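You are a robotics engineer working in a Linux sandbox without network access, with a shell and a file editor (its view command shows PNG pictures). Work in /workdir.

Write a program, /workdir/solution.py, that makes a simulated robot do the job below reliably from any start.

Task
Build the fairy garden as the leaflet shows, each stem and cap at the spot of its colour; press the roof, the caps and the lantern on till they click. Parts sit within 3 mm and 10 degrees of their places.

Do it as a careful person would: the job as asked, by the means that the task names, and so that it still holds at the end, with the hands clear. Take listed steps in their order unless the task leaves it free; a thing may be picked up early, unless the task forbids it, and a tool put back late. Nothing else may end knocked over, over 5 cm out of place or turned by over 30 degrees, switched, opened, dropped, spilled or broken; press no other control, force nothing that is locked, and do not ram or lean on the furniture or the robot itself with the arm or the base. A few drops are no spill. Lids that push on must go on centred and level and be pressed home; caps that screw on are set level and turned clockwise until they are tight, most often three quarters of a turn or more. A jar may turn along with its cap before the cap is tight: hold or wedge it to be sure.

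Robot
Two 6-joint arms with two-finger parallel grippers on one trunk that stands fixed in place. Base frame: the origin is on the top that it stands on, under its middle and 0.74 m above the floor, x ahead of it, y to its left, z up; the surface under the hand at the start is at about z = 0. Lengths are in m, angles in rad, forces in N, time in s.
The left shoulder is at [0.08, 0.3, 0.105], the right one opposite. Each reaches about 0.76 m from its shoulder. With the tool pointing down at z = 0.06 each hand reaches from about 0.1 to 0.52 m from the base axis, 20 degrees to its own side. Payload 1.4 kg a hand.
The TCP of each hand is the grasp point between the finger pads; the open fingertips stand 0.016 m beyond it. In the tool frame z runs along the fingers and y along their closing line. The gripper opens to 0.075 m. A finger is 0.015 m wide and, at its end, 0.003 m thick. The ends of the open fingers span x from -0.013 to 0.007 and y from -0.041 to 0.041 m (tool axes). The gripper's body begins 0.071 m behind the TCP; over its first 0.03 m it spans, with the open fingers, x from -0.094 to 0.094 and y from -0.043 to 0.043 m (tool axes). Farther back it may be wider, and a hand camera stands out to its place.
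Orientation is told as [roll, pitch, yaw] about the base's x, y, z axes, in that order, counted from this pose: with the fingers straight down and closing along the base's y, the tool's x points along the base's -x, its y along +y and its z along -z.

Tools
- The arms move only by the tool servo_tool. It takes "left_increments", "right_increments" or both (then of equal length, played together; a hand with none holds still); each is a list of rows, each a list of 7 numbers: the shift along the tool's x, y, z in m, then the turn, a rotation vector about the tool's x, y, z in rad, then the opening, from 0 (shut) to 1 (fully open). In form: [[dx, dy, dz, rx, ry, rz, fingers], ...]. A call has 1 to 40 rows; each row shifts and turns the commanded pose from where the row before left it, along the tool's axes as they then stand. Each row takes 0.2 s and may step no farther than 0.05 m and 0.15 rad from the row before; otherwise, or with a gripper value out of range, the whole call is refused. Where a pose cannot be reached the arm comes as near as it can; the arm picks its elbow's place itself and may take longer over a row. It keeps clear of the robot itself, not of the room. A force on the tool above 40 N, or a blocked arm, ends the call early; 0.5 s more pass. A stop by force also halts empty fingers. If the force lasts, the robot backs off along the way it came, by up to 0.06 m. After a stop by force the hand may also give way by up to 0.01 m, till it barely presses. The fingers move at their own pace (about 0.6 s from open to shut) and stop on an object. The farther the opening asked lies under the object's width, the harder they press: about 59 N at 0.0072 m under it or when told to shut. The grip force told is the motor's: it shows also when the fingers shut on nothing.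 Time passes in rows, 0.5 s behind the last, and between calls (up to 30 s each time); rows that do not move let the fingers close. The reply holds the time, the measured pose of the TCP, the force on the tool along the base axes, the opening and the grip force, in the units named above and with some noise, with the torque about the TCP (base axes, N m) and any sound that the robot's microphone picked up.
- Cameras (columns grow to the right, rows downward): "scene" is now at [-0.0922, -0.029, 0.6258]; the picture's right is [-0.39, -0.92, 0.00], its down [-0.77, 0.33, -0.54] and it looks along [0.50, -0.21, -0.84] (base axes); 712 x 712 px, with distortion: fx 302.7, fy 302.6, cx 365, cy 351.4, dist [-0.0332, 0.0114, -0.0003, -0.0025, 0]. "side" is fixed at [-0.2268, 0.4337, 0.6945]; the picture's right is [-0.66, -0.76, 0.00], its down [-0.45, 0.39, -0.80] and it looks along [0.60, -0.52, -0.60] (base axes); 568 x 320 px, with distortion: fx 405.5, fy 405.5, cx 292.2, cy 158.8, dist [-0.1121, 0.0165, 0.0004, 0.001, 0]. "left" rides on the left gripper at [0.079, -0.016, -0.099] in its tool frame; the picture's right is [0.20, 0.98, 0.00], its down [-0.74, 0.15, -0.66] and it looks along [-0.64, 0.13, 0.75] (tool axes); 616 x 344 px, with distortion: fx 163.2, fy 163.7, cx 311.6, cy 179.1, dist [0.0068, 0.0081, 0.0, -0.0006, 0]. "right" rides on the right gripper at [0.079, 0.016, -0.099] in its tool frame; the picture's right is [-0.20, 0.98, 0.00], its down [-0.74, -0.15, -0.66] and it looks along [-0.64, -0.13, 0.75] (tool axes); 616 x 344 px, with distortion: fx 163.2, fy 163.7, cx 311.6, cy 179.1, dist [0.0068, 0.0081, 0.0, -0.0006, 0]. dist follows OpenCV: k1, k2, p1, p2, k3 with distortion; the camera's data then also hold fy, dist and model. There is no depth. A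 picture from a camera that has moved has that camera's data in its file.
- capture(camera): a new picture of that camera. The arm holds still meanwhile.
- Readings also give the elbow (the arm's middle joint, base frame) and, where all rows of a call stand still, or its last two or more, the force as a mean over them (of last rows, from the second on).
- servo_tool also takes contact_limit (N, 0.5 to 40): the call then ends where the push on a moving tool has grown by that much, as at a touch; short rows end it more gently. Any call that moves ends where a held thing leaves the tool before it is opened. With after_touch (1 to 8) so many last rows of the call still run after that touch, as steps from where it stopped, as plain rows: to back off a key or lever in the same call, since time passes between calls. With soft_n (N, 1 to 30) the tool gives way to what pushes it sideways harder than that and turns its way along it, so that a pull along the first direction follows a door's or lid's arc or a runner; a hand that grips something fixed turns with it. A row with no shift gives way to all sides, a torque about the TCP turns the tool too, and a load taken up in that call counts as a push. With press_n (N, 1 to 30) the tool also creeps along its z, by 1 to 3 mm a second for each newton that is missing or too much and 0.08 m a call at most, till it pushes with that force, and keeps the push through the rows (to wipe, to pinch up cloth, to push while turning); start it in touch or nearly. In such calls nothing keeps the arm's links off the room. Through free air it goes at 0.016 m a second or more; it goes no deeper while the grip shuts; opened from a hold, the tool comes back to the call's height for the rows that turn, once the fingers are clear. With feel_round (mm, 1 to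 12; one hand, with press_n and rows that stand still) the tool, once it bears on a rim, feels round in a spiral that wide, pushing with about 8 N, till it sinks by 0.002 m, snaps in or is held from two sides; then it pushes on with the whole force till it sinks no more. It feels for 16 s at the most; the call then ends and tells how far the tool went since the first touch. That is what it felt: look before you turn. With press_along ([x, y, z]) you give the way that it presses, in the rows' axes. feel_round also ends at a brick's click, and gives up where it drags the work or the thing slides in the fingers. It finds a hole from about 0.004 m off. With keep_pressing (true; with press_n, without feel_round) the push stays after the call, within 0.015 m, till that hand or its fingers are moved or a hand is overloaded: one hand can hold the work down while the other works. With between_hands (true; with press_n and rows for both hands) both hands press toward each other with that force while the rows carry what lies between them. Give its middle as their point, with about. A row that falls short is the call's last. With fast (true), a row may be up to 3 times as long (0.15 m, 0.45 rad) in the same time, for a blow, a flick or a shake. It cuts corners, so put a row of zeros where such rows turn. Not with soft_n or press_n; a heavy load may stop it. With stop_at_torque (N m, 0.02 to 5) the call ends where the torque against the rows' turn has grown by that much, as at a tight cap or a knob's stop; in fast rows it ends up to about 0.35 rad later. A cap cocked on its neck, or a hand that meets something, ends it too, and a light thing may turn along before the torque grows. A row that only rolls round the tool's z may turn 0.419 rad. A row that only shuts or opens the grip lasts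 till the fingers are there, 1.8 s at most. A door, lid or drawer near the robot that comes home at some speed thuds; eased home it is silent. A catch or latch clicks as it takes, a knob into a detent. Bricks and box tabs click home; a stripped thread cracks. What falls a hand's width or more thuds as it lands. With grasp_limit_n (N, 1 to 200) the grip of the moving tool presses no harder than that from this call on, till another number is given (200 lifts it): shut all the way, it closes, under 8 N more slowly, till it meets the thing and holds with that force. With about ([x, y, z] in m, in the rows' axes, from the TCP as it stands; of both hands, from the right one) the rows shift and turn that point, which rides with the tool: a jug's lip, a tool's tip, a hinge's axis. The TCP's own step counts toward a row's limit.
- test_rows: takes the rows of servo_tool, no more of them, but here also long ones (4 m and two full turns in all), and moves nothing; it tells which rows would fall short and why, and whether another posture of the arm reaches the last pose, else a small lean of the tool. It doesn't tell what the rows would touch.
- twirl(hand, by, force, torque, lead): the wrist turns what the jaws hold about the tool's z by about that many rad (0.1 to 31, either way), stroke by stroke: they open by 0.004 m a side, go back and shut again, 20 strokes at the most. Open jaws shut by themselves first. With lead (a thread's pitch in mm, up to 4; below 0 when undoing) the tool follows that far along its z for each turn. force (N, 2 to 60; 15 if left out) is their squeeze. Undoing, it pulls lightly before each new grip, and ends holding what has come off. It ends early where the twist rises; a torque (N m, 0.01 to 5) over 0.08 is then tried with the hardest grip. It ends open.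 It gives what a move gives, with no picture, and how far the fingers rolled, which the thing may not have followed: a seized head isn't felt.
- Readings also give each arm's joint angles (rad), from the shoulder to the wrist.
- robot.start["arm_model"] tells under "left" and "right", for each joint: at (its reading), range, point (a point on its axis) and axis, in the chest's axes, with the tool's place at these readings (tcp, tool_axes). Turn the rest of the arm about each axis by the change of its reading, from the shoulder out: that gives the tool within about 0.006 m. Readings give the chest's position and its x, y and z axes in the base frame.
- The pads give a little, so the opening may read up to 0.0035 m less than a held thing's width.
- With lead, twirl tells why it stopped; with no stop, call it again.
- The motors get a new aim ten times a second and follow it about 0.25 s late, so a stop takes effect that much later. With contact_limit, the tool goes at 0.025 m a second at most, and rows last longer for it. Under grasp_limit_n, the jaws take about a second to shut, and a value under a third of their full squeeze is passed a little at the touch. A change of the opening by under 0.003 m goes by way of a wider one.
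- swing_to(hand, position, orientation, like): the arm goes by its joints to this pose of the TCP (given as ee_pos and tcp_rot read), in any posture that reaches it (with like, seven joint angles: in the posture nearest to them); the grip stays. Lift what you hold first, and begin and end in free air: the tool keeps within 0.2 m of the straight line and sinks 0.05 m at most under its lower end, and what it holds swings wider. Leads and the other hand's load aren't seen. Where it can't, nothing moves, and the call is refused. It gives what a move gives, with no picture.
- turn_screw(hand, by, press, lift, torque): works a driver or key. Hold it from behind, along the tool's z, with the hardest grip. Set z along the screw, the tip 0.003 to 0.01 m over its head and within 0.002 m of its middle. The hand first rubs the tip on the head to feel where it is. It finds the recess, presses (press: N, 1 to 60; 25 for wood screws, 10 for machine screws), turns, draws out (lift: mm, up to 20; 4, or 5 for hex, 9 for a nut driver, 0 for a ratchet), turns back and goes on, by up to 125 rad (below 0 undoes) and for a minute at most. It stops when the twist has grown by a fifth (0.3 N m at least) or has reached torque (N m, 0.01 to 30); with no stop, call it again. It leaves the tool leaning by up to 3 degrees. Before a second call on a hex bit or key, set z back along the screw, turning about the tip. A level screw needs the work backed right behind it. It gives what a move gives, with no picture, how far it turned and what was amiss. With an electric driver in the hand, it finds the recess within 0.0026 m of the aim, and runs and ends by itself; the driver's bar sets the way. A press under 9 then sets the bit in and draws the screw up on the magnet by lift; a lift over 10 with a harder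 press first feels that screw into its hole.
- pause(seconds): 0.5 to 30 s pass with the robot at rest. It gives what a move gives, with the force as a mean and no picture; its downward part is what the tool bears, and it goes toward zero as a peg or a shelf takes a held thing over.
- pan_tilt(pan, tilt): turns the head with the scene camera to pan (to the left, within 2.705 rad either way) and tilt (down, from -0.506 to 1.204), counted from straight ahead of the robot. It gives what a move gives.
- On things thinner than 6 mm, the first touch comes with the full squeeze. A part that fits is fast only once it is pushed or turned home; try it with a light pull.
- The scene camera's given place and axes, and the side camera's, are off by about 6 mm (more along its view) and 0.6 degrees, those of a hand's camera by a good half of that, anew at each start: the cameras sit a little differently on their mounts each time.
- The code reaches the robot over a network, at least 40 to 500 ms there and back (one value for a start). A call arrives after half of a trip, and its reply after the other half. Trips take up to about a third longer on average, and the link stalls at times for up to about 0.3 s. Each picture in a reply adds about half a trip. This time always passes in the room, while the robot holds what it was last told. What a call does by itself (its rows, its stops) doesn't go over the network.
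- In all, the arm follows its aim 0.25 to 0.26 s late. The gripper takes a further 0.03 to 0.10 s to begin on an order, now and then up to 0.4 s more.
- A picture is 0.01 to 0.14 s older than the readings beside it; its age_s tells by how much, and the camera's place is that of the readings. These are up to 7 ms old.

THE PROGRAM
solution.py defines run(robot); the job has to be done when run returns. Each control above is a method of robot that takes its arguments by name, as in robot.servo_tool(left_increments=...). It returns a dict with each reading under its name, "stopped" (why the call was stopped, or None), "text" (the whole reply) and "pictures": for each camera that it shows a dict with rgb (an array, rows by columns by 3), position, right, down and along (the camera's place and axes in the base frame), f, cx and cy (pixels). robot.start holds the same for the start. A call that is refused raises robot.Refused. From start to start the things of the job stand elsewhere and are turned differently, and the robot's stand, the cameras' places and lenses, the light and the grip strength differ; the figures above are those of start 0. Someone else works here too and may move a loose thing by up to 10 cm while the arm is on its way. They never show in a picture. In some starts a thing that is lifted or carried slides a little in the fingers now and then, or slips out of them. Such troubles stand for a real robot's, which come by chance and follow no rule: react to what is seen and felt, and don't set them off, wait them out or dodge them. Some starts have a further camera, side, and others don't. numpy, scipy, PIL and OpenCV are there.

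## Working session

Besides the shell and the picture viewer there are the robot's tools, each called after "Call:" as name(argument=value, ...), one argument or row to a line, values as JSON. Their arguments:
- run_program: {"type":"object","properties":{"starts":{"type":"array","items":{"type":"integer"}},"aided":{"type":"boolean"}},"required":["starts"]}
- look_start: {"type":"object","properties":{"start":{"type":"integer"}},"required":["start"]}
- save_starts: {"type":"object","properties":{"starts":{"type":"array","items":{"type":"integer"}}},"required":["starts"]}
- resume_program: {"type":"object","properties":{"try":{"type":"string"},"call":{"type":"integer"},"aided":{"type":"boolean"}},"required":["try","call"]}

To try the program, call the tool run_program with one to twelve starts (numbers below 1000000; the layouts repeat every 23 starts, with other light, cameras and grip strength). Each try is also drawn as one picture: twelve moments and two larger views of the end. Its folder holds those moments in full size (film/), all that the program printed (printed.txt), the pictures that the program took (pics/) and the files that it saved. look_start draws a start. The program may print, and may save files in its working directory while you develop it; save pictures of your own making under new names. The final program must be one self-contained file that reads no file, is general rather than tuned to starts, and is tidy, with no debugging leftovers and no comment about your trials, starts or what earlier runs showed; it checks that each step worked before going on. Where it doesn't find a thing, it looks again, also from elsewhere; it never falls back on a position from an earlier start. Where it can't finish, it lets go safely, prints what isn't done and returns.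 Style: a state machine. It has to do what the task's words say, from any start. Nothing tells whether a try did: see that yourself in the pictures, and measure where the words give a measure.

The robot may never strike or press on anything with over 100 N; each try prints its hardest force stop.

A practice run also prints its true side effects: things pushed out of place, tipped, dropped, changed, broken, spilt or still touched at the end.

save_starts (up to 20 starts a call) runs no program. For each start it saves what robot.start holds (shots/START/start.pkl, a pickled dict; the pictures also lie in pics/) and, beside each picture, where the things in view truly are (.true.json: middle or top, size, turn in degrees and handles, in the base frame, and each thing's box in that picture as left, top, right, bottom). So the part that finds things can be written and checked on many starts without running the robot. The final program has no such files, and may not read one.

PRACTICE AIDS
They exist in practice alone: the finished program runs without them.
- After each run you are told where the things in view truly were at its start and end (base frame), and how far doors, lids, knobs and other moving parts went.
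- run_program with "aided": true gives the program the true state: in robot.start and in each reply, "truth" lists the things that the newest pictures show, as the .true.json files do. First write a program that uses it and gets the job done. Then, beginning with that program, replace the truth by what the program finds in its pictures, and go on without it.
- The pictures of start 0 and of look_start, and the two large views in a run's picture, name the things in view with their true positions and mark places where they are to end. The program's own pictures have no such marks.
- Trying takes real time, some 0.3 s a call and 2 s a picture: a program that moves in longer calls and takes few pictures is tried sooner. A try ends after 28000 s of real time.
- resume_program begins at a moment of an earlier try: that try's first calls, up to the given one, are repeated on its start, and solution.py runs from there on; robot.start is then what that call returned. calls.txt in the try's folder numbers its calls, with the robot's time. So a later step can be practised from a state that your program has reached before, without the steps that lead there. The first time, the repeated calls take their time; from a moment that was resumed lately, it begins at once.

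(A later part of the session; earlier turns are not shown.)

```bash
cd /workdir && ls && wc -l src/*.py && cat build.sh && cat /tmp/ed.py && ls runs | tail -15
```

```text
build.sh
dev
pics
runs
shots
solution.py
src
start0
   104 src/00_head.py
    48 src/10_board.py
   131 src/20_chain.py
   143 src/30_view.py
    11 src/32_paints.py
   157 src/34_shape.py
   110 src/36_kit.py
   119 src/38_parts.py
    35 src/40_findboard.py
    74 src/42_room.py
    97 src/44_search.py
   117 src/46_body.py
   206 src/50_arm.py
   146 src/55_grip.py
   272 src/60_table.py
   605 src/70_job.py
  2375 total
#!/bin/bash
# ./build.sh            -> final solution.py (lines ending in #dev are dropped);  ./build.sh tail.py -> with a development tail
cd /workdir; (cat src/*.py; echo; echo "def LOG(*a, **k): pass") > dev/sol.py
if [ $# = 0 ]; then cat src/*.py | grep -v '#dev$' > solution.py; else cp dev/sol.py solution.py; fi
for t in "$@"; do echo >> solution.py; cat dev/$t >> solution.py; done
import re
def sub(f,a,b,n=1):
    p='/workdir/src/'+f;s=open(p).read()
    assert s.count(a)>=1,(f,a)
    assert n==0 or s.count(a)==n,(f,a,s.count(a))
    open(p,'w').write(s.replace(a,b))
def between(f,a,b,new):
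    p='/workdir/src/'+f;s=open(p).read();i=s.index(a);j=s.index(b,i+1) if b else len(s)
    open(p,'w').write(s[:i]+new+s[j:])
021_start159
021_start160
021_start161
022_start162
022_start163
022_start164
022_start165
022_start166
022_start167
022_start168
022_start169
022_start170
022_start171
022_start172
022_start173
```

```bash
cd /workdir && cat src/70_job.py
```

```text
# ---------------------------------------------------------------- the job

HOVER = 0.0035
MOST_MISSES = 22
MOST_ATTEMPTS = 9


class Job:
    """The state machine: each state is a method that returns the next one."""

    def __init__(self, robot):
        self.robot = robot
        self.table = Table()
        self.arms = [Arm(robot, "right"), Arm(robot, "left")]
        self.views, self.head, self.surveyed, self.setbacks = [], None, False, 0
        self.part = self.grip = self.spot = self.held = self.mouth = self.board = None

    # ------------------------------------------------------------ moving

    def solids(self, arm, without=()):
        other, = (each for each in self.arms if each is not arm)
        middles, radii = other.body.balls(other.q, other.opening)
        return self.table.known(without) + self.table.clutter + [
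            Solid(shift(*middle), 0, 0, radius, radius, -radius) for middle, radius in zip(middles[0], radii + 0.015) if radius > 0.033]

    def travel(self, arm, goal):
        """Takes the arm, with what it holds, to a posture, high over all that stands about."""
        load, without = None, []
        if self.held is not None:
            points = apply(self.held, self.part.cloud)
            points = points[np.unique((points / 0.012).round(), axis=0, return_index=True)[1]]
            load, without = np.c_[points, np.full(len(points), 0.004)], [self.part]
        solids = self.solids(arm, without) + [Solid(shift(), 2, 2, 0, HEADROOM - 0.012)]
        way = None
        if arm.chain.margin(goal) > 0.025:
            way = arm.body.route(arm.q, goal, solids, max(arm.opening, arm.grip), load, 0.014 if arm.calibrated else 0.025)
        if way is None:
            raise Trouble("no free way")
        path = []
        for a, b in zip([arm.q] + way, way):
            path += path[-1:] + arm.sweep(a, b)
        arm.follow(path)

    def tuck(self, arm, swings=np.arange(-1.1, 0.5, 0.1)):
        """Folds an arm and swings it to the first of these angles where it has room."""
        postures = np.array([(swing, -0.5, 1.95, 1.35, np.pi / 2, 0) for swing in swings])
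        self.travel(arm, postures[arm.body.room(postures, self.solids(arm), FULL_OPENING, enough=0.03).round(3).argmax()])

    def go_down(self, berth, tool, above=0.0):
        """Lowers the hand along a berth's way."""
        arm = self.arm
        middle = shift(z=berth.lift) @ tool
        arm.follow(arm.line(middle))
        arm.settle(middle, leeway(np.clip(berth.room / MM / 2, 1, 3), 5, 2, 2), rounds=2)
        arm.follow(arm.line(shift(z=above) @ tool, 0.006))

    def go_up(self, berth):
        arm = self.arm
        low = arm.tool(arm.q)
        clear, middle, high = shift(z=0.009) @ low, shift(z=berth.lift) @ low, berth.way(low)[2]
        path = arm.line(clear, 0.004) + arm.line(middle, 0.008, clear)
        arm.follow(path + (list(np.linspace(path[-1], high, 5)[1:]) if arm.chain.margin(high) > 0 else []))

    # ------------------------------------------------------------ looking

    def overview(self, picture=None):
        """A view from the head, with what the arms hide marked in it."""
        view = View(picture or self.robot.capture(camera="scene")["pictures"]["scene"])
        if self.head is not None:
            view.pose = self.head
        for arm in self.arms:
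            middles, radii = arm.body.balls(arm.q, arm.opening)
            middles, radii = np.r_[middles[0], arm.chain.points[:2]], np.r_[radii, 0.05, 0.055]
            for middle, radius in zip(apply(inverse(view.pose), middles), radii + 0.01):
                cv2.circle(view.bare, np.int32(view.pixels(middle)), int(view.focal[0] * radius / max(middle[2], 0.1)), 0.1, -1)
        view.hide([])
        return view

    def place_room(self):
        """Folds the arm away and notes where the wall and the leaflet are. Returns the view from the head that shows them."""
        self.tuck(self.arm)
        table, view = self.table, self.overview()
        if self.arm.calibrated:
            table.register(view)
            self.head = view.pose
        else:
            table.find_board(view)
        table.place_wall([view])
        table.place_leaflet(view)
        return view

    def postures(self, arm, places):
        """Free postures with the fingers at these places, turned at random."""
        turns = arm.body.random.uniform((-0.3, -0.7, -1.7), (0.3, 0.25, 1.7), (len(places), 3))
        swings = np.arctan2(places[:, 1] - arm.chain.foot[1], places[:, 0] - arm.chain.foot[0])
        q = arm.solve(np.array([flat(*place[:2], swing, place[2]) @ tool_pose(0, roll, pitch) @ flat(0, 0, spin)
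                                for place, swing, (roll, pitch, spin) in zip(places, swings, turns)]))
        q = q[arm.chain.margin(q) > 0.06]
        return q[arm.body.room(q, self.solids(arm), FULL_OPENING) > 0.025]

    def best_views(self, cells, count):
        """Postures from which the hand camera sees these places well."""
        arm = self.arm
        places = arm.body.random.choice(cells, 1200) + arm.body.random.uniform((-0.15, -0.15, 0.1), (0.1, 0.15, 0.2), (1200, 3))
        q = self.postures(arm, places)
        points = carry(inverse(arm.chain.camera(q)), cells)
        values = sample(arm.lens.free, arm.lens.pixels(points)) * np.clip((0.45 - norm(points)) / 0.2, 0, 1)
        eyes, need, chosen = arm.chain.camera(q)[:, :3, 3], np.ones(len(cells)), []
        for _ in range(count):
            chosen.append((values @ need).argmax())
            need *= 1 - 0.7 * values[chosen[-1]]
            values *= np.minimum(norm(eyes - eyes[chosen[-1]]) / 0.1, 1)[:, None]
        return sorted(q[chosen], key=lambda posture: posture[0])

    def look(self, posture, learn=False):
        """Takes a picture from a posture; with `learn`, it improves the arm's calibration."""
        arm, table = self.arm, self.table
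        arm.grip = FULL_OPENING
        self.travel(arm, posture)
        view = arm.picture()
        board = table.sight(view, 0.04) if learn else None
        if board is None and not arm.calibrated:
            board = table.sight(view, 0.12)
        if board is not None:
            seen, spell = inverse(board) @ view.pose, arm.sightings[-1][3] if arm.sightings else 0
            if arm.sightings and norm(between(table.board, board)[:2]) > 0.012 + 0.03 / len(arm.sightings):
                spell += 1
                table.move_board(board)
            arm.sightings.append((view.q, view.lag, seen, spell))
            arm.chain.calibrate(arm.sightings, table.board)
            arm.hand = inverse(arm.chain.mount @ step(arm.chain.errors[21:]))
            board = levelled(arm.chain.camera(view.q, view.lag) @ inverse(seen))
            if self.surveyed:
                arm.chain.frame = table.board @ inverse(board) @ arm.chain.frame
            else:
                table.board = board
            view.pose = arm.chain.camera(view.q, view.lag)
        return view

    def look_round(self, learn=False):
        """Views of the whole table round the garden base."""
        board = self.table.board
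        x, y = np.mgrid[0.08:0.6:0.03, -0.38:0.39:0.03].reshape(2, -1)
        cells = np.c_[x, y + board[1, 3], 0 * x]
        cells = cells[(abs(apply(inverse(board), cells)[:, :2]) > BOARD_HALF * MM).any(1)]
        return [self.look(posture, learn) for posture in self.best_views(cells, 7)]

    def sight_board(self):
        """A new view; notes the garden base as it lies to the hand just now."""
        table, view = self.table, self.arm.picture()
        if self.held is not None:
            self.part.pose = view.pose @ self.arm.hand @ self.held
        board = table.sight(view)
        if board is None:
            board = table.sight(view, 0.12)
            if board is not None:
                table.move_board(board)
                board = table.sight(view)
        LOG("sight", board=board, old=table.board)  #dev
        if board is None:
            raise Trouble("the garden base is out of sight")
        table.move_board(board)
        self.board = board
        return view

    def fit_held(self, view, spread, slacks=(2, 1, 1, 0, 0, 0)):
        """The held part's pose in the fingers as a view shows it, if it may be off by `spread`, and how well it fits."""
        part, tool = self.part, view.pose @ self.arm.hand
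        self.table.unhide(view, part)
        T, quality = fit_shape([view], part.shape, tool @ self.held, spread_about(self.grip.pinch, spread), slacks,
                               floor=self.table.floor(tool @ self.held))
        LOG("measure", name=part.name, quality=quality / part.usual_fit, old=tool @ self.held, T=T, tool=tool, pinch=self.grip.pinch, loose=len(slacks) > 6)  #dev
        return inverse(tool) @ T, quality / part.usual_fit

    def in_hand(self):
        """How unsure a part's pose in the fingers is: the pads square it and set it in their middle."""
        return sigmas(1.8, 0.3, 0.9, 0.2, 0.1, 2 if self.part.period == 360 and not self.part.flat_sided else 0.05)

    def check_held(self, view):
        """Measures the held part again, and makes sure that it hasn't slid or tipped far in the fingers."""
        near, quality = self.fit_held(view, self.in_hand())
        far, best = self.fit_held(view, sigmas(5, 0.3, 5, 0.2, 15, 0.05), (5, 4, 3, 3, 2, 2, 1, 1, 0, 0))
        slide = between(near @ self.grip.pinch, far @ self.grip.pinch)
        self.held = near
        if max(best, quality) < 0.1:
            raise Trouble("it isn't held as it should be")
        if best > quality + 0.09 and (norm(slide[:3]) > 0.005 or norm(slide[3:]) > 0.09):
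            self.held = far
            raise Trouble("it has slid in the fingers")

    def sits(self, part, view):
        """Whether a view shows a part in its place in the garden."""
        self.table.unhide(view, part)
        seat = self.board @ part.seat
        T, quality = fit_shape([view], part.shape, seat, sigmas(3, 3, 0, 0.3, 0.3, 3 * bool(part.period)),
                               (2, 1, 1, 0, 0), floor=self.table.floor(part.pose))
        LOG("verify", name=part.name, quality=quality / part.usual_fit, T=T, old=seat, clicked=self.arm.clicked, worth=self.table.worth(view, part, seat), pinch=self.grip and self.grip.pinch)  #dev
        return quality > 0.35 * part.usual_fit and norm(between(seat, T)[:3]) < 0.005

    def missing(self, parts, count):
        """Looks at seated parts from several sides; returns those that no good view shows in their places."""
        table, verdicts = self.table, {part: [] for part in parts}
        for posture in self.best_views(np.array([apply(part.pose, part.middle) for part in parts]), count):
            self.travel(self.arm, posture)
            try:
                view = self.sight_board()
            except Trouble:
                continue
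            for part in parts:
                table.unhide(view, part)
                if table.worth(view, part, part.pose) > 0.3:
                    verdicts[part].append(self.sits(part, view))
        return [part for part in parts if len(verdicts[part]) > 1 and not any(verdicts[part])]

    # ------------------------------------------------------------ planning

    def best_grip(self, part, start, goal, rolls, costs=0.0, without=(), slant=0.0):
        """The best grip of either arm that takes a part from a pose to a goal, or None."""
        best = None
        for arm in self.arms:
            solids = self.solids(arm, [part, *without]) if arm is self.arm else self.table.known([part, *without]) + self.table.clutter
            for grip in find_grips(arm, part, start, goal, rolls, costs + np.zeros(len(rolls)), solids, slant):
                grip.score -= 4 * (not arm.calibrated) + (arm is not self.arm) + 6 * sum(grip.likeness(old) for old in part.failures if old)
                if best is None or grip.score > best.score:
                    best = grip
        return best

    def last_grip(self, part, start):
        """The best grip that takes a part from a pose to its place in the garden, or None."""
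        return self.best_grip(part, start, self.table.board @ part.goal, part.rolls)

    def righting_grip(self, part, start, spot, without=(), slant=0.0):
        """The best grip that leaves a part standing on a spot of the table, or at least nearer to that, or None."""
        tipped, turns = tipping(start), np.radians(ALL_ROUND)
        ways = [(turn, np.copysign(rest + lean, tipped), lean, spin) for turn in turns
                for rest, lean in part.leans if rest + lean < max(abs(tipped) - 0.1, 0.01)
                for spin in (turns[::3] if tipped > 3.1 and not part.flat_sided else [0])]
        rolls = np.array([flat(0, 0, turn) @ part.tipped(angle) @ flat(0, 0, spin) for turn, angle, _, spin in ways])
        costs = [3 * abs(wrap(turn, np.radians(part.period or 15))) + 10 * (abs(angle) + lean) for turn, angle, lean, _ in ways]
        return self.best_grip(part, start, spot, rolls, costs, without, slant)

    def shifting_grip(self, part, spot, without, slant):
        """The best grip that lays a fallen part on a spot of the table, turned so that it can be righted there, or None."""
        rolls = np.array([flat(0, 0, turn) @ part.resting(tipping(part.pose)) for turn in np.radians(ALL_ROUND[::2])])
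        if self.best_grip(part, part.pose, spot, rolls, 0, without, slant) is None:
            return None
        onwards = [self.righting_grip(part, spot @ roll, spot) for roll in rolls]
        return self.best_grip(part, part.pose, spot, rolls, [-grip.score if grip else np.inf for grip in onwards], without, slant)

    def stopover(self, part, without=()):
        """A free spot where a part is easier to take, and the grip that takes it there."""
        spots, best = [flat(*place, yaw_of(self.table.board)) for place in self.table.free_spots(part)[:8]], (-np.inf, None, None)
        for slant in (0, 0.25, -0.25, 0.45, -0.45):
            for number, spot in enumerate(spots):
                grip = self.righting_grip(part, part.pose, spot, without, slant)
                onward = grip and self.last_grip(part, levelled(spot @ grip.roll))
                if onward or grip and not part.stands():
                    best = max(best, (grip.score + (onward.score if onward else -20), spot, grip), key=lambda each: each[0])
                if best[0] > -20 - 5 * number:
                    return best[1:]
            for spot in spots if best[1] is None and not part.stands() else []:
                grip = self.shifting_grip(part, spot, without, slant)
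                if grip:
                    return spot, grip
        return best[1:]

    def goal(self, board):
        """The pose to which the part is being brought."""
        return (board @ self.part.goal if self.spot is None else self.spot) @ self.grip.roll

    # ------------------------------------------------------------ states

    def find_room(self):
        table, view = self.table, self.overview(self.robot.start["pictures"]["scene"])
< truncated lines 278-294 >
... * UP
        q = self.postures(arm, apply(self.table.board, places))
        cameras = inverse(arm.chain.camera(q)) @ self.table.board
        points = carry(cameras, BOARD_EDGES[0][::9])
        shown = (sample(arm.lens.free, arm.lens.pixels(points)) * (norm(points) < 0.35)).mean(1)
        chosen, q = [q[shown.argmax()]], q[shown >= max(np.median(shown), 0.6 * shown.max())]
        for _ in range(6):
            chosen.append(q[norm((q[:, None] - chosen) * [1, 1, 1, 1, 1, 0.5]).min(1).argmax()])
        self.views = [self.look(posture, learn=True) for posture in chosen[:1] + sorted(chosen[1:], key=lambda each: each[5])]
        if len(arm.sightings) < 5:
            raise Trouble("the garden base is out of sight")
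        arm.calibrated = True
        return self.choose if self.surveyed else self.survey

    def survey(self):
        arm, table = self.arm, self.table
        self.place_room()
        self.views += self.look_round(learn=True)
        for view in self.views:
            view.pose = arm.chain.camera(view.q, view.lag)
        overviews = [self.overview(), self.place_room()]
        overviews[0].pose = self.head
        table.place_wall(self.views, refine=True)
        LOG("wall", T=table.fixtures["wall"].pose if "wall" in table.fixtures else None)  #dev
        table.find_parts(self.views + overviews)
        self.views, self.surveyed = [], True
        return self.choose

    def choose(self):
        for parts in self.table.steps:
            waiting = [part for part in parts if part.seat is None and len(part.failures) + part.moves < MOST_ATTEMPTS
                       and (part.after is None or part.after.seat is not None)]
            if waiting:
                self.part, self.grip, self.setbacks = min(waiting, key=lambda part: len(part.failures)), None, 0
                return self.seek if self.part.pose is None else self.plan
        self.part = self.grip = None
        return self.inspect

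    def seek(self):
        table = self.table
        places = [part.last_place for part in table.parts if part.pose is None and part.last_place is not None]
        if self.part.racked and table.rack is not None:
            places.append(table.rack[:3, 3])
        if places:
            ring = np.pad(np.r_[0.04 * circle(6), 0.1 * circle(12)], ((0, 0), (0, 1)))
            views = [self.look(posture) for posture in self.best_views(np.concatenate([ring + place for place in places]), 3)]
            table.find_parts(views + [self.overview()], everywhere=False)
        if self.part.pose is None:
            views = self.look_round()
            self.tuck(self.arm)
            table.find_parts(views + [self.overview()])
        if self.part.pose is None:
            self.part.moves += 2
            raise Trouble("not found")
        return self.plan

    def plan(self):
        part = self.part
        self.spot, self.grip = None, self.last_grip(part, part.pose) if part.stands() or part.racked else None
        if self.grip is None:
            self.spot, self.grip = self.stopover(part)
        return self.make_room if self.grip is None else self.get_ready

    def make_room(self):
        """Moves the nearest loose part away, if it is such parts that keep the fingers off."""
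        part = self.part
        away = {other: norm(other.pose[:3, 3] - part.pose[:3, 3]) - other.radius for other in self.table.parts
                if other is not part and other.pose is not None and other.seat is None}
        near = sorted((other for other in away if away[other] < 0.11), key=away.get)
        if part.failures and self.stopover(part, near)[1]:
            for other in near:
                self.spot, self.grip = self.stopover(other)
                if self.grip:
                    self.part, part.moves = other, part.moves + 1
                    return self.get_ready
        if part.failures:
            part.doubt()
        raise Trouble("no way to grip it")

    def get_ready(self):
        LOG("grip", name=self.part.name, score=self.grip.score, hold=self.grip.hold, side=self.grip.arm.side, spot=self.spot, rooms=(self.grip.pick.room, self.grip.place.room), roll=self.grip.roll, start=self.part.pose)  #dev
        if self.grip.arm is not self.arm:
            self.tuck(self.arm)
            self.arm = self.grip.arm
        return self.approach if self.arm.calibrated else self.calibrate

    def approach(self):
        part, table, grip, arm = self.part, self.table, self.grip, self.arm
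        arm.grip = grip.pick.opening
        self.travel(arm, grip.pick.way(part.pose @ grip.onset)[2])
        before, view = part.pose, arm.picture()
        if not table.review(view, part):
            part.moves += 0.5
            return self.seek if part.moves < MOST_ATTEMPTS else self.choose
        table.match_stance(part, view)
        LOG("above", name=part.name, T=part.pose, old=before)  #dev
        change = between(before, part.pose)
        if norm(change[:3]) > 0.008 or norm(change[3:]) > 0.15:
            part.moves += 0.5
            return self.plan if part.moves < MOST_ATTEMPTS else self.choose
        return self.grasp

    def grasp(self):
        part, grip, arm = self.part, self.grip, self.arm
        tool = part.pose @ grip.onset
        self.go_down(grip.pick, tool, 0.001)
        if arm.settle(tool, leeway(1.2, 1, 0.7, 1.2), PAD, 3) > 1.8 and arm.settle(tool, leeway(2.2, 1.8, 1.3, 2.2), PAD) > 1.6:
            raise Trouble("the fingers don't get round it")
        arm.set_grip(0)
        LOG("grasp", name=part.name, old=tool, tool=arm.tool(), opening=arm.opening)  #dev
        if not -0.006 < arm.opening - grip.width < 0.004 or arm.opening < 0.001:
            if part.failures or not part.stands():
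                part.doubt()
            raise Trouble("not gripped")
        view = arm.picture()
        tool, pinch = view.pose @ arm.hand, part.pose @ grip.pinch
        squared = between(pinch, tool @ inverse(grip.hold) @ grip.pinch) * [0, 1, 0, 1, 0, part.flat_sided or part.period == 60]
        self.held = inverse(tool) @ pinch @ step(squared) @ inverse(grip.pinch)
        self.held, _ = self.fit_held(view, self.in_hand())
        self.go_up(grip.pick)
        return self.carry

    def carry(self):
        part, grip, arm = self.part, self.grip, self.arm
        self.travel(arm, grip.place.way(self.goal(self.table.board) @ inverse(self.held))[2])
        if self.spot is not None:
            return self.set_down
        before, view = self.table.board, self.sight_board()
        if norm(between(before, self.board)[:2]) > 0.012:
            return self.carry
        self.check_held(view)
        self.mouth, arm.clicked = Mouth(part, unit(part.pose[:3, 3] - view.pose[:3, 3]) @ self.board[:3, :3]), False
        self.go_down(grip.place, self.goal(self.board) @ inverse(self.held), part.lead + HOVER + 0.001)
        return self.align

    def hover(self, rounds):
        """Holds the part so that the shoulder will lower it onto the likeliest place of its peg, ring or slot."""
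        part, arm, foot = self.part, self.arm, self.held[:3, 3]
        way, turn = arm.arc(foot)
        slant = np.eye(6)
        slant[:2, 2] = way[:2]
        weights = leeway(0.55 * part.play / MM, 1.5, 1, 0.5 if part.flat_sided else 2) @ slant
        touching = arm.line(self.goal(self.board @ shift(*self.mouth.aim + part.lead * UP)) @ inverse(self.held))[-1]
        return arm.settle(arm.tool(touching - HOVER * turn), weights, foot, rounds)

    def offset(self):
        """Where the held part seems to be from its goal, in the garden base's axes."""
        return (inverse(self.board @ self.part.goal) @ self.arm.tool() @ self.held)[:3, 3]

    def height(self):
        """How far the held part is over its goal."""
        return self.offset()[2] - self.mouth.aim[2]

    def align(self):
        self.hover(2)
        view = self.sight_board()
        if self.mouth.misses == 0:
            self.held, _ = self.fit_held(view, self.in_hand() / 100)
        left = self.hover(4)
        LOG("align", left=left)  #dev
        return self.probe

    def probe(self):
        part, arm, foot = self.part, self.arm, self.held[:3, 3]
        depth = np.clip(7 / (arm.chain.STIFFNESS @ arm.arc(foot)[1] ** 2), 0.004, 0.0065)
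        landing = self.offset() + (self.height() - part.lead) * arm.arc(foot)[0] @ self.board[:3, :3]  #dev
        for _ in range(2):
            arm.dip(max(self.height() - part.lead, 0) + depth, foot)
            sunk = part.lead - self.height()
            LOG("probe", name=part.name, sunk=sunk, n=self.mouth.misses, landing=landing, at=self.offset(), force=arm.force, aim=self.mouth.aim, part=inverse(self.board) @ arm.tool() @ self.held, pinch=self.grip.pinch)  #dev
            if sunk > 0.0045 or arm.clicked:
                return self.press
            if sunk < 0.0015:
                break
        self.sight_board()
        chance = self.mouth.touched(self.offset(), False)
        LOG("touch", at=self.offset(), chance=chance, lead=part.lead)  #dev
        if chance > 0.35:
            return self.press
        self.mouth.aim_anew()
        return self.back_off

    def back_off(self):
        arm = self.arm
        lift = self.part.lead + HOVER + 0.001 - self.height()
        arm.follow(arm.rise(lift, 0.004) if lift > 0.008 else [arm.q - lift * arm.arc(self.held[:3, 3])[1]])
        if self.mouth.misses >= MOST_MISSES:
            raise Trouble("it doesn't go in")
        return self.align

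    def press(self):
        part, arm = self.part, self.arm
        if self.height() > 0.0015 and not arm.clicked:
            arm.follow(arm.line(shift(z=-self.height()) @ arm.tool(arm.q), 0.003))
        for force in (7, 12, 18, 25) if part.clicks else (5, 10):
            if arm.clicked or force > 12 and self.height() > 0.003 or force == 10 and self.height() < 0.0005:
                break
            arm.push(force, self.held[:3, 3])
            LOG("press", name=part.name, asked=force, force=arm.force, at=self.offset(), clicked=arm.clicked)  #dev
        arm.relax()
        if arm.clicked:
            return self.release
        self.held, _ = self.fit_held(self.sight_board(), self.in_hand() / 4)
        chance = self.mouth.touched(self.offset(), True)
        LOG("seated", at=self.offset(), chance=chance)  #dev
        if chance > 0.5 and not part.clicks:
            return self.release
        self.mouth.aim_anew(aside=0.1 < chance < 0.5)
        return self.back_off

    def set_down(self):
        arm, tool = self.arm, self.goal(self.table.board) @ inverse(self.held)
        self.go_down(self.grip.place, tool, HOVER)
        arm.settle(shift(z=HOVER) @ tool, leeway(4, 2, 1, 4), PAD)
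        arm.dip(arm.tool()[2, 3] - tool[2, 3] + 0.003, PAD)
        return self.release

    def release(self):
        part, table, arm = self.part, self.table, self.arm
        if self.spot is None:
            part.pose, part.seat = self.goal(table.board), part.goal @ self.grip.roll
        else:
            part.pose, part.moves = levelled(arm.tool() @ self.held), part.moves + 0.5
            if tilt_of(self.grip.roll) > 0.1:
                part.lose()
        self.held = None
        arm.set_grip(self.grip.place.opening)
        self.go_up(self.grip.place)
        return self.verify if self.spot is None else self.choose

    def verify(self):
        if not self.sits(self.part, self.sight_board()) and self.missing([self.part], 3):
            self.part.lose()
            raise Trouble("it isn't in its place")
        return self.choose

    def recover(self):
        """After a trouble: lifts the hand out, and goes on by what it still holds."""
        part, arm = self.part, self.arm
        if self.held is not None:
            arm.set_grip(0)
            if arm.opening < 0.001:
                part.pose, self.held = arm.tool() @ self.held, None
                part.lose()
        if self.held is None and arm.grip == 0:
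            arm.set_grip(min(arm.opening + 0.012, FULL_OPENING))
        lowest = apply(arm.tool(), FINGERTIPS if self.held is None else apply(self.held, part.cloud))[:, 2].min()
        if lowest < 0.2:
            arm.follow(arm.rise(max(HEADROOM - lowest, 0.015), 0.008))
        return self.find_room if not self.surveyed else self.choose if self.held is None else self.put_aside

    def put_aside(self):
        part, grip, solids = self.part, self.grip, self.solids(self.arm, [self.part])
        turns = np.radians(ALL_ROUND)
        for place in self.table.free_spots(part)[self.setbacks - 1:]:
            spots = np.array([flat(*place, yaw_of(self.table.board) + turn) for turn in turns])
            reach = Reach(self.arm, spots @ grip.roll @ inverse(self.held), grip.width, grip.place.lift, 0, solids)
            best = np.argmax(reach.score - abs(wrap(turns)))
            if np.isfinite(reach.score[best]):
                self.spot, grip.place = spots[best], reach.berth(best)
                return self.carry
        return self.let_go

    def let_go(self):
        """The last resort: lowers the held part on the spot till it bears on something, and opens the fingers."""
        part, arm = self.part, self.arm
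        for _ in range(40):
            before = arm.tool()[2, 3]
            arm.dip(0.006, PAD)
            if before - arm.tool()[2, 3] < 0.003:
                break
        part.pose, self.held = arm.tool() @ self.held, None
        part.lose()
        return self.recover

    def inspect(self):
        self.arm.grip = FULL_OPENING
        seated = [part for part in self.table.parts if part.seat is not None]
        gone = self.missing(seated, 4) if seated and not self.setbacks else []
        for part in gone:
            part.lose()
            part.failures.append(None)
        return self.choose if gone else self.finish

    def finish(self):
        self.tuck(self.arm)
        return self.report

    def report(self):
        left = [part.name for part in self.table.parts if part.seat is None]
        print("not done: " + ", ".join(left) if left else "the garden is built")

    def after_trouble(self, trouble):
        """The state that follows one that has failed."""
        LOG("trouble", text=str(trouble))  #dev
        print(f"{self.part.name if self.part else 'garden'}: {trouble}")
        self.setbacks += 1
        if self.part:
            self.part.failures.append(self.grip)
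        return self.report if self.setbacks > 7 else self.let_go if self.setbacks > 4 and self.held is not None else self.recover


def run(robot):
    job = Job(robot)
    state = job.find_room
    while state:
        LOG("state", state=state.__name__, name=job.part and job.part.name)  #dev
        try:
            state = state()
        except (Trouble, robot.Refused, ValueError) as trouble:
            if isinstance(trouble, ValueError): import traceback; print(traceback.format_exc()[-400:])  #dev
            state = job.after_trouble(trouble)
```

```bash
cd /workdir && sed -n 272,300p src/70_job.py; cat src/00_head.py; cat src/50_arm.py
```

```text
        return (board @ self.part.goal if self.spot is None else self.spot) @ self.grip.roll

    # ------------------------------------------------------------ states

    def find_room(self):
        table, view = self.table, self.overview(self.robot.start["pictures"]["scene"])
        for pan in (-0.5, 0.0, -1.0, 0.6):
            if table.find_board(view):
                break
            self.robot.pan_tilt(pan=pan, tilt=1.0)
            view = self.overview()
        if table.board is None:
            return self.report
        table.take_as_crowded()
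        table.place_wall([view])
        self.tuck(self.arms[1], [-1.0])
        self.place_room()
        return self.calibrate

    def calibrate(self):
        arm = self.arm
        extent = np.array([0.22, 0.11, 0.05] if self.surveyed else [0.12, 0.07, 0.035])
        places = arm.body.random.uniform(-extent, extent, (int(10000 * extent[0]), 3)) + (0.095 + extent[2]) * UP
        q = self.postures(arm, apply(self.table.board, places))
        cameras = inverse(arm.chain.camera(q)) @ self.table.board
        points = carry(cameras, BOARD_EDGES[0][::9])
        shown = (sample(arm.lens.free, arm.lens.pixels(points)) * (norm(points) < 0.35)).mean(1)
        chosen, q = [q[shown.argmax()]], q[shown >= max(np.median(shown), 0.6 * shown.max())]
        for _ in range(6):
"""Builds the fairy garden with two soft arms, guided by the hand cameras.

Poses are 4 x 4 matrices in metres. The kit's tables are in millimetres.
"""
import cv2
import numpy as np
from scipy import ndimage
from scipy.optimize import least_squares, linear_sum_assignment
from scipy.sparse.csgraph import dijkstra
from scipy.spatial.transform import Rotation

MM = 0.001
UP = np.array([0.0, 0.0, 1.0])
TOOL_DOWN = np.diag([-1.0, 1.0, -1.0])


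# ---------------------------------------------------------------- geometry

def rot(vector):
    return cv2.Rodrigues(np.asarray(vector, float))[0]


def rotvec(matrix):
    return Rotation.from_matrix(matrix).as_rotvec()


def pose(rotation=None, place=(0.0, 0.0, 0.0)):
    T = np.eye(4)
    if rotation is not None:
        T[:3, :3] = rotation
    T[:3, 3] = place
    return T


def shift(x=0.0, y=0.0, z=0.0):
    return pose(None, (x, y, z))


def flat(x, y, yaw, z=0.0):
    return pose(rot(UP * yaw), (x, y, z))


def step(six):
    """The pose made of a shift and a rotation vector."""
    return pose(rot(six[3:]), six[:3])


def inverse(T):
    return np.linalg.inv(T)


def between(A, B):
    """Shift and rotation vector that lead from A to B, in A's axes."""
    D = inverse(A) @ B
    return np.r_[D[:3, 3], rotvec(D[:3, :3])]


def apply(T, points):
    return np.asarray(points) @ T[:3, :3].T + T[:3, 3]


def carry(poses, points):
    """The same points as each of many poses puts them."""
    return points @ np.swapaxes(poses[..., :3, :3], -1, -2) + poses[..., None, :3, 3]


def yaw_of(T):
    return np.arctan2(T[..., 1, 0], T[..., 0, 0])


def tilt_of(T):
    return np.arccos(np.clip(T[..., 2, 2], -1, 1))


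def tipping(T):
    """The angle by which a pose is tipped about its level x axis."""
    return tilt_of(T) * (1 if T[2, 1] > -0.5 else -1)


def levelled(T, z=0.0):
    return flat(T[0, 3], T[1, 3], yaw_of(T), z)


def wrap(angle, period=2 * np.pi):
    return (angle + period / 2) % period - period / 2


def norm(vectors):
    return np.linalg.norm(vectors, axis=-1)


def unit(vectors):
    return vectors / (norm(vectors)[..., None] + 1e-12)


def circle(count, start=0.0):
    angles = start + np.arange(count) * 2 * np.pi / count
    return np.c_[np.cos(angles), np.sin(angles)]


def tool_pose(place, roll=0.0, pitch=0.0, yaw=0.0):
    return pose(rot(UP * yaw) @ rot([0, pitch, 0]) @ rot([roll, 0, 0]) @ TOOL_DOWN, place)




# ---------------------------------------------------------------- moving a soft arm

class Trouble(Exception):
    """A step didn't work out."""


def leeway(aside, up, tilt, turn):
    """Turns a pose's offset into shares of what is allowed, which is given in millimetres and degrees."""
    return np.diag(np.diag(sigmas(aside, aside, up, tilt, tilt, turn)) ** -0.5)


class Arm:
    """Drives one arm by joint angles, making up for the friction in its joints."""

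    # How far a joint trails its aim: by itself, for each N m that it bears, and after a brisk move.
    FRICTION = np.array([[7, 2, 9, 8, 11, 13], [0, 3.7, 2, 3.4, 0, 0], [0, 0, 2, 8, 6, 5]]) / 1000
    DROOP = np.array([0, 2.3, 3.4, 0, 0, 0]) / 1000
    RUN_UP = np.array([10, 10, 11, 12, 12, 12]) / 1000
    SCATTER = np.array([1, 1, 1.6, 1, 0.7, 1]) / 1000
    PLAY = 0.0015

    def __init__(self, robot, side):
        self.robot, self.side = robot, side
        self.chain = Chain(side, robot.start["arm_model"][side]["range"])
        self.body = Body(self.chain)
        self.q, self.lag, self.clicked = None, np.zeros(6), False
        self.read(robot.start)
        self.aim, self.rows_left, self.grip = self.chain.forward(self.q), 0, FULL_OPENING
        self.trim = np.zeros((2, 6))
        self.lens = View(robot.start["pictures"][side])
        self.chain.mount = inverse(self.chain.forward(self.q)) @ self.lens.told
        self.hand = inverse(self.chain.mount)
        self.mark_hand(self.lens)
        self.sightings, self.calibrated = [], False

    def read(self, reply):
        """Takes in a reply; the joint angles are sharpened by the finer reading of the tool's pose."""
        q = np.delete(reply[self.side + "_joint angles"], 2)
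        told = tool_pose(reply[self.side + "_ee_pos"], *reply[self.side + "_tcp_rot"])
        T = self.chain.forward(q)
        weights = np.array([6, 6, 6, 1, 1, 1])
        gap = np.r_[told[:3, 3] - T[:3, 3], rotvec(told[:3, :3] @ T[:3, :3].T)] * weights
        J = self.chain.jacobian(q) * weights[:, None]
        q += np.linalg.solve(J.T @ J + np.eye(6), J.T @ gap)
        if self.q is not None:
            self.lag = np.where(abs(q - self.q) > 1.5 * self.PLAY, np.sign(q - self.q), self.lag)
        self.q, self.opening = q, reply[self.side + "_opening"]
        self.clicked |= "snap" in str(reply.get("heard"))
        self.force = np.array(reply[self.side + "_contact_force"])  #dev

    def tool(self, q=None):
        """Where the fingers truly are, now or at the joint angles q."""
        return (self.chain.camera(self.q, self.lag) if q is None else self.chain.camera(q)) @ self.hand

    def solve(self, T):
        """Joint angles that truly bring the fingers to T (one pose or many); NaN out of reach."""
        q = self.chain.backward(T)
        for _ in range(3):
            known = np.nan_to_num(q)
            q = self.chain.backward(T @ inverse(self.tool(known)) @ self.chain.forward(known)) + 0 * q[..., 1:2]
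        return q

    def anchor(self):
        """Gives the arm a known aim where it stands: rows count from the last aim, and their errors add up."""
        q = np.clip(self.q - self.DROOP, self.chain.low + 0.03, self.chain.high - 0.03)
        aim = self.chain.forward(q)
        angles = Rotation.from_matrix(aim[:3, :3] @ TOOL_DOWN).as_euler("xyz")
        try:
            self.read(self.robot.swing_to(hand=self.side, position=aim[:3, 3].tolist(), orientation=angles.tolist(),
                                          like=np.insert(q, 2, 0).tolist()))
            self.aim, self.rows_left = aim, 40
        except self.robot.Refused:
            self.rows_left = 1

    def send(self, aims):
        """Runs through joint aims; raises Trouble where the robot stops the arm."""
        rows = []
        for q in aims:
            T = self.chain.forward(np.clip(q - self.DROOP, self.chain.low + 0.01, self.chain.high - 0.01))
            whole = between(self.aim, T)
            for left in range(int(max(norm(whole[:3]) / 0.049, norm(whole[3:]) / 0.148)) + 1, 0, -1):
                row = (between(self.aim, T) / left).round(4)
                rows.append(row.tolist() + [self.grip / FULL_OPENING])
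                self.aim = self.aim @ step(row)
        self.rows_left -= len(rows)
        for first in range(0, len(rows), 40):
            reply = self.robot.servo_tool(**{self.side + "_increments": rows[first:first + 40]})
            self.read(reply)
            if reply["stopped"] or "out of reach" in reply["text"]:
                self.aim, self.rows_left = self.chain.forward(self.q), 0
                if reply["stopped"]:
                    raise Trouble(reply["stopped"])
                self.anchor()
                break

    def drag(self, q, pace=1.0):
        """How far the joints trail their aims when they come up to q by steps of `pace`."""
        alone, by_load, by_pace = self.FRICTION
        return alone + by_load * abs(self.chain.burden(q)) + by_pace * np.minimum(abs(pace) / 0.02, 1)

    def follow(self, path):
        """Runs through joint angles, each joint's aim leading it by its friction."""
        if self.rows_left <= 0:
            self.anchor()
        aims, last, lead = [], self.q, np.zeros(6)
        for q in path:
            lead = np.clip(lead + (q - last) / 0.003, -1, 1)
            aims.append(q + lead * self.drag(q, q - last))
            last = q
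        self.send(aims + [aims[-1], aims[-1], last])
        self.lag = np.where(abs(lead) == 1, lead, self.lag)
        LOG("follow", e=self.q - last, lead=lead, q=last)  #dev
        if norm(between(self.chain.forward(last), self.chain.forward(self.q))[:3]) > 0.014:
            raise Trouble("the arm was held up")

    def line(self, T, pace=0.015, start=None):
        """Joint angles along the straight way to T."""
        start = self.tool(self.q) if start is None else start
        whole = between(start, T)
        count = int(max(norm(whole[:3]) / pace, norm(whole[3:]) / 0.12)) + 1
        path = self.solve(np.array([start @ step(whole * (i + 1) / count) for i in range(count)]))
        if self.chain.margin(path).min() < 0:
            raise Trouble("out of reach")
        return list(path)

    def rise(self, height, pace):
        """Joint angles that lift the tool: straight up where the arm can, else by the shoulder alone."""
        path, count = [self.q], int(height / pace) + 1
        for _ in range(count):
            q = self.solve(shift(z=height / count) @ self.tool(path[-1]))
            free = self.chain.margin(q) > 0.02 and self.body.own_room(q, self.opening) > 0
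            path.append(q if free else path[-1] - height / count * self.arc(PAD)[1])
        return path[1:]

    def sweep(self, start, goal):
        """Joint angles along the straight way in joint space."""
        tools = self.chain.forward(np.linspace(start, goal, 9))
        steps = np.array([between(a, b) for a, b in zip(tools, tools[1:])])
        count = int(8 * max(norm(steps[:, :3]).max() / 0.04, norm(steps[:, 3:]).max() / 0.13)) + 1
        return list(np.linspace(start, goal, count + 1)[1:])

    def arc(self, point):
        """How a point of the tool moves while the shoulder alone lowers it by one unit, and the shoulder's turn for that."""
        way = self.chain.jacobian(self.q, point)[:3, 1]
        return way / -way[2], np.eye(6)[1] / -way[2]

    def dip(self, depth, point):
        """Lowers the tool softly by the shoulder alone, while friction holds the other joints."""
        turn = self.arc(point)[1]
        aims = [self.q + turn * each + np.sign(turn) * self.drag(self.q) for each in np.linspace(0.002, depth, 5)]
        self.send(aims + aims[-1:])

    def push(self, force, point):
        """Presses a point of the tool straight down."""
        aim = self.chain.pressing(self.q, force, point)
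        self.send([(self.q + aim) / 2, aim, aim])

    def relax(self):
        self.send([self.q, self.q])

    def settle(self, T, weights, point=(0.0, 0.0, 0.0), rounds=4):
        """Nudges a few joints at a time, each with a run-up from above, till a point of the tool is where T puts it.

        Returns the share of the leeway by which it is still off.
        """
        for left in range(rounds, -1, -1):
            now = self.tool()
            gap = weights @ np.r_[apply(T, point) - apply(now, point), rotvec(T[:3, :3] @ now[:3, :3].T)]
            if abs(gap).max() < 1 or not left:
                return abs(gap).max()
            if self.rows_left <= 0:
                self.anchor()
            J = self.chain.jacobian(self.q, point)
            choices = np.indices([2] * 6).reshape(6, -1).T[1:]
            effects = weights @ J * choices[:, None]
            turns = np.linalg.pinv(effects) @ gap
            rests = abs(gap - (effects @ turns[..., None])[..., 0])
            best = np.argmin((0.3 * rests ** 2 + 8 * np.maximum(rests - 0.7, 0) ** 2 + effects ** 2 @ self.SCATTER ** 2).sum(1))
            way = choices[best] * np.where(J[2] > 0.01, -1, 1)
            goal = self.q + turns[best] + choices[best] * (way - self.lag) * self.chain.errors[15:21]
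            index, drag = ((way > 0).astype(int), np.arange(6)), self.drag(self.q)
            back, ahead = goal - way * (drag + self.RUN_UP + abs(self.trim[index])), goal + way * (drag + self.trim[index])
            before = self.q  #dev
            self.send([back, back, ahead, ahead, ahead, goal])
            self.lag = np.where(way, way, self.lag)
            LOG("nudge", gap=gap, way=way, wanted=goal - before, e=self.q - goal, trim=self.trim[index], q=goal)  #dev
            self.trim[index] = np.clip(self.trim[index] + 0.4 * way * (goal - self.q), -0.007, 0.007)

        self.grip = float(opening)
        self.send([self.q] * 5)

    def picture(self):
        """A new view of the hand camera, with what the hand hides marked in it."""
        view = View(self.robot.capture(camera=self.side)["pictures"][self.side], self.lens.white)
        view.q, view.lag = self.chain.backward(view.told @ inverse(self.chain.mount)), self.lag
        view.pose = self.chain.camera(view.q, view.lag)
        self.mark_hand(view)
        return view

    def mark_hand(self, view):
        hand = Drawing(view, hand_shape(self.opening), view.pose @ self.hand, 3, fine=1)
        view.bare[hand.window] = cv2.erode(hand.depth, np.ones((5, 5)))
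        view.hide([])
```

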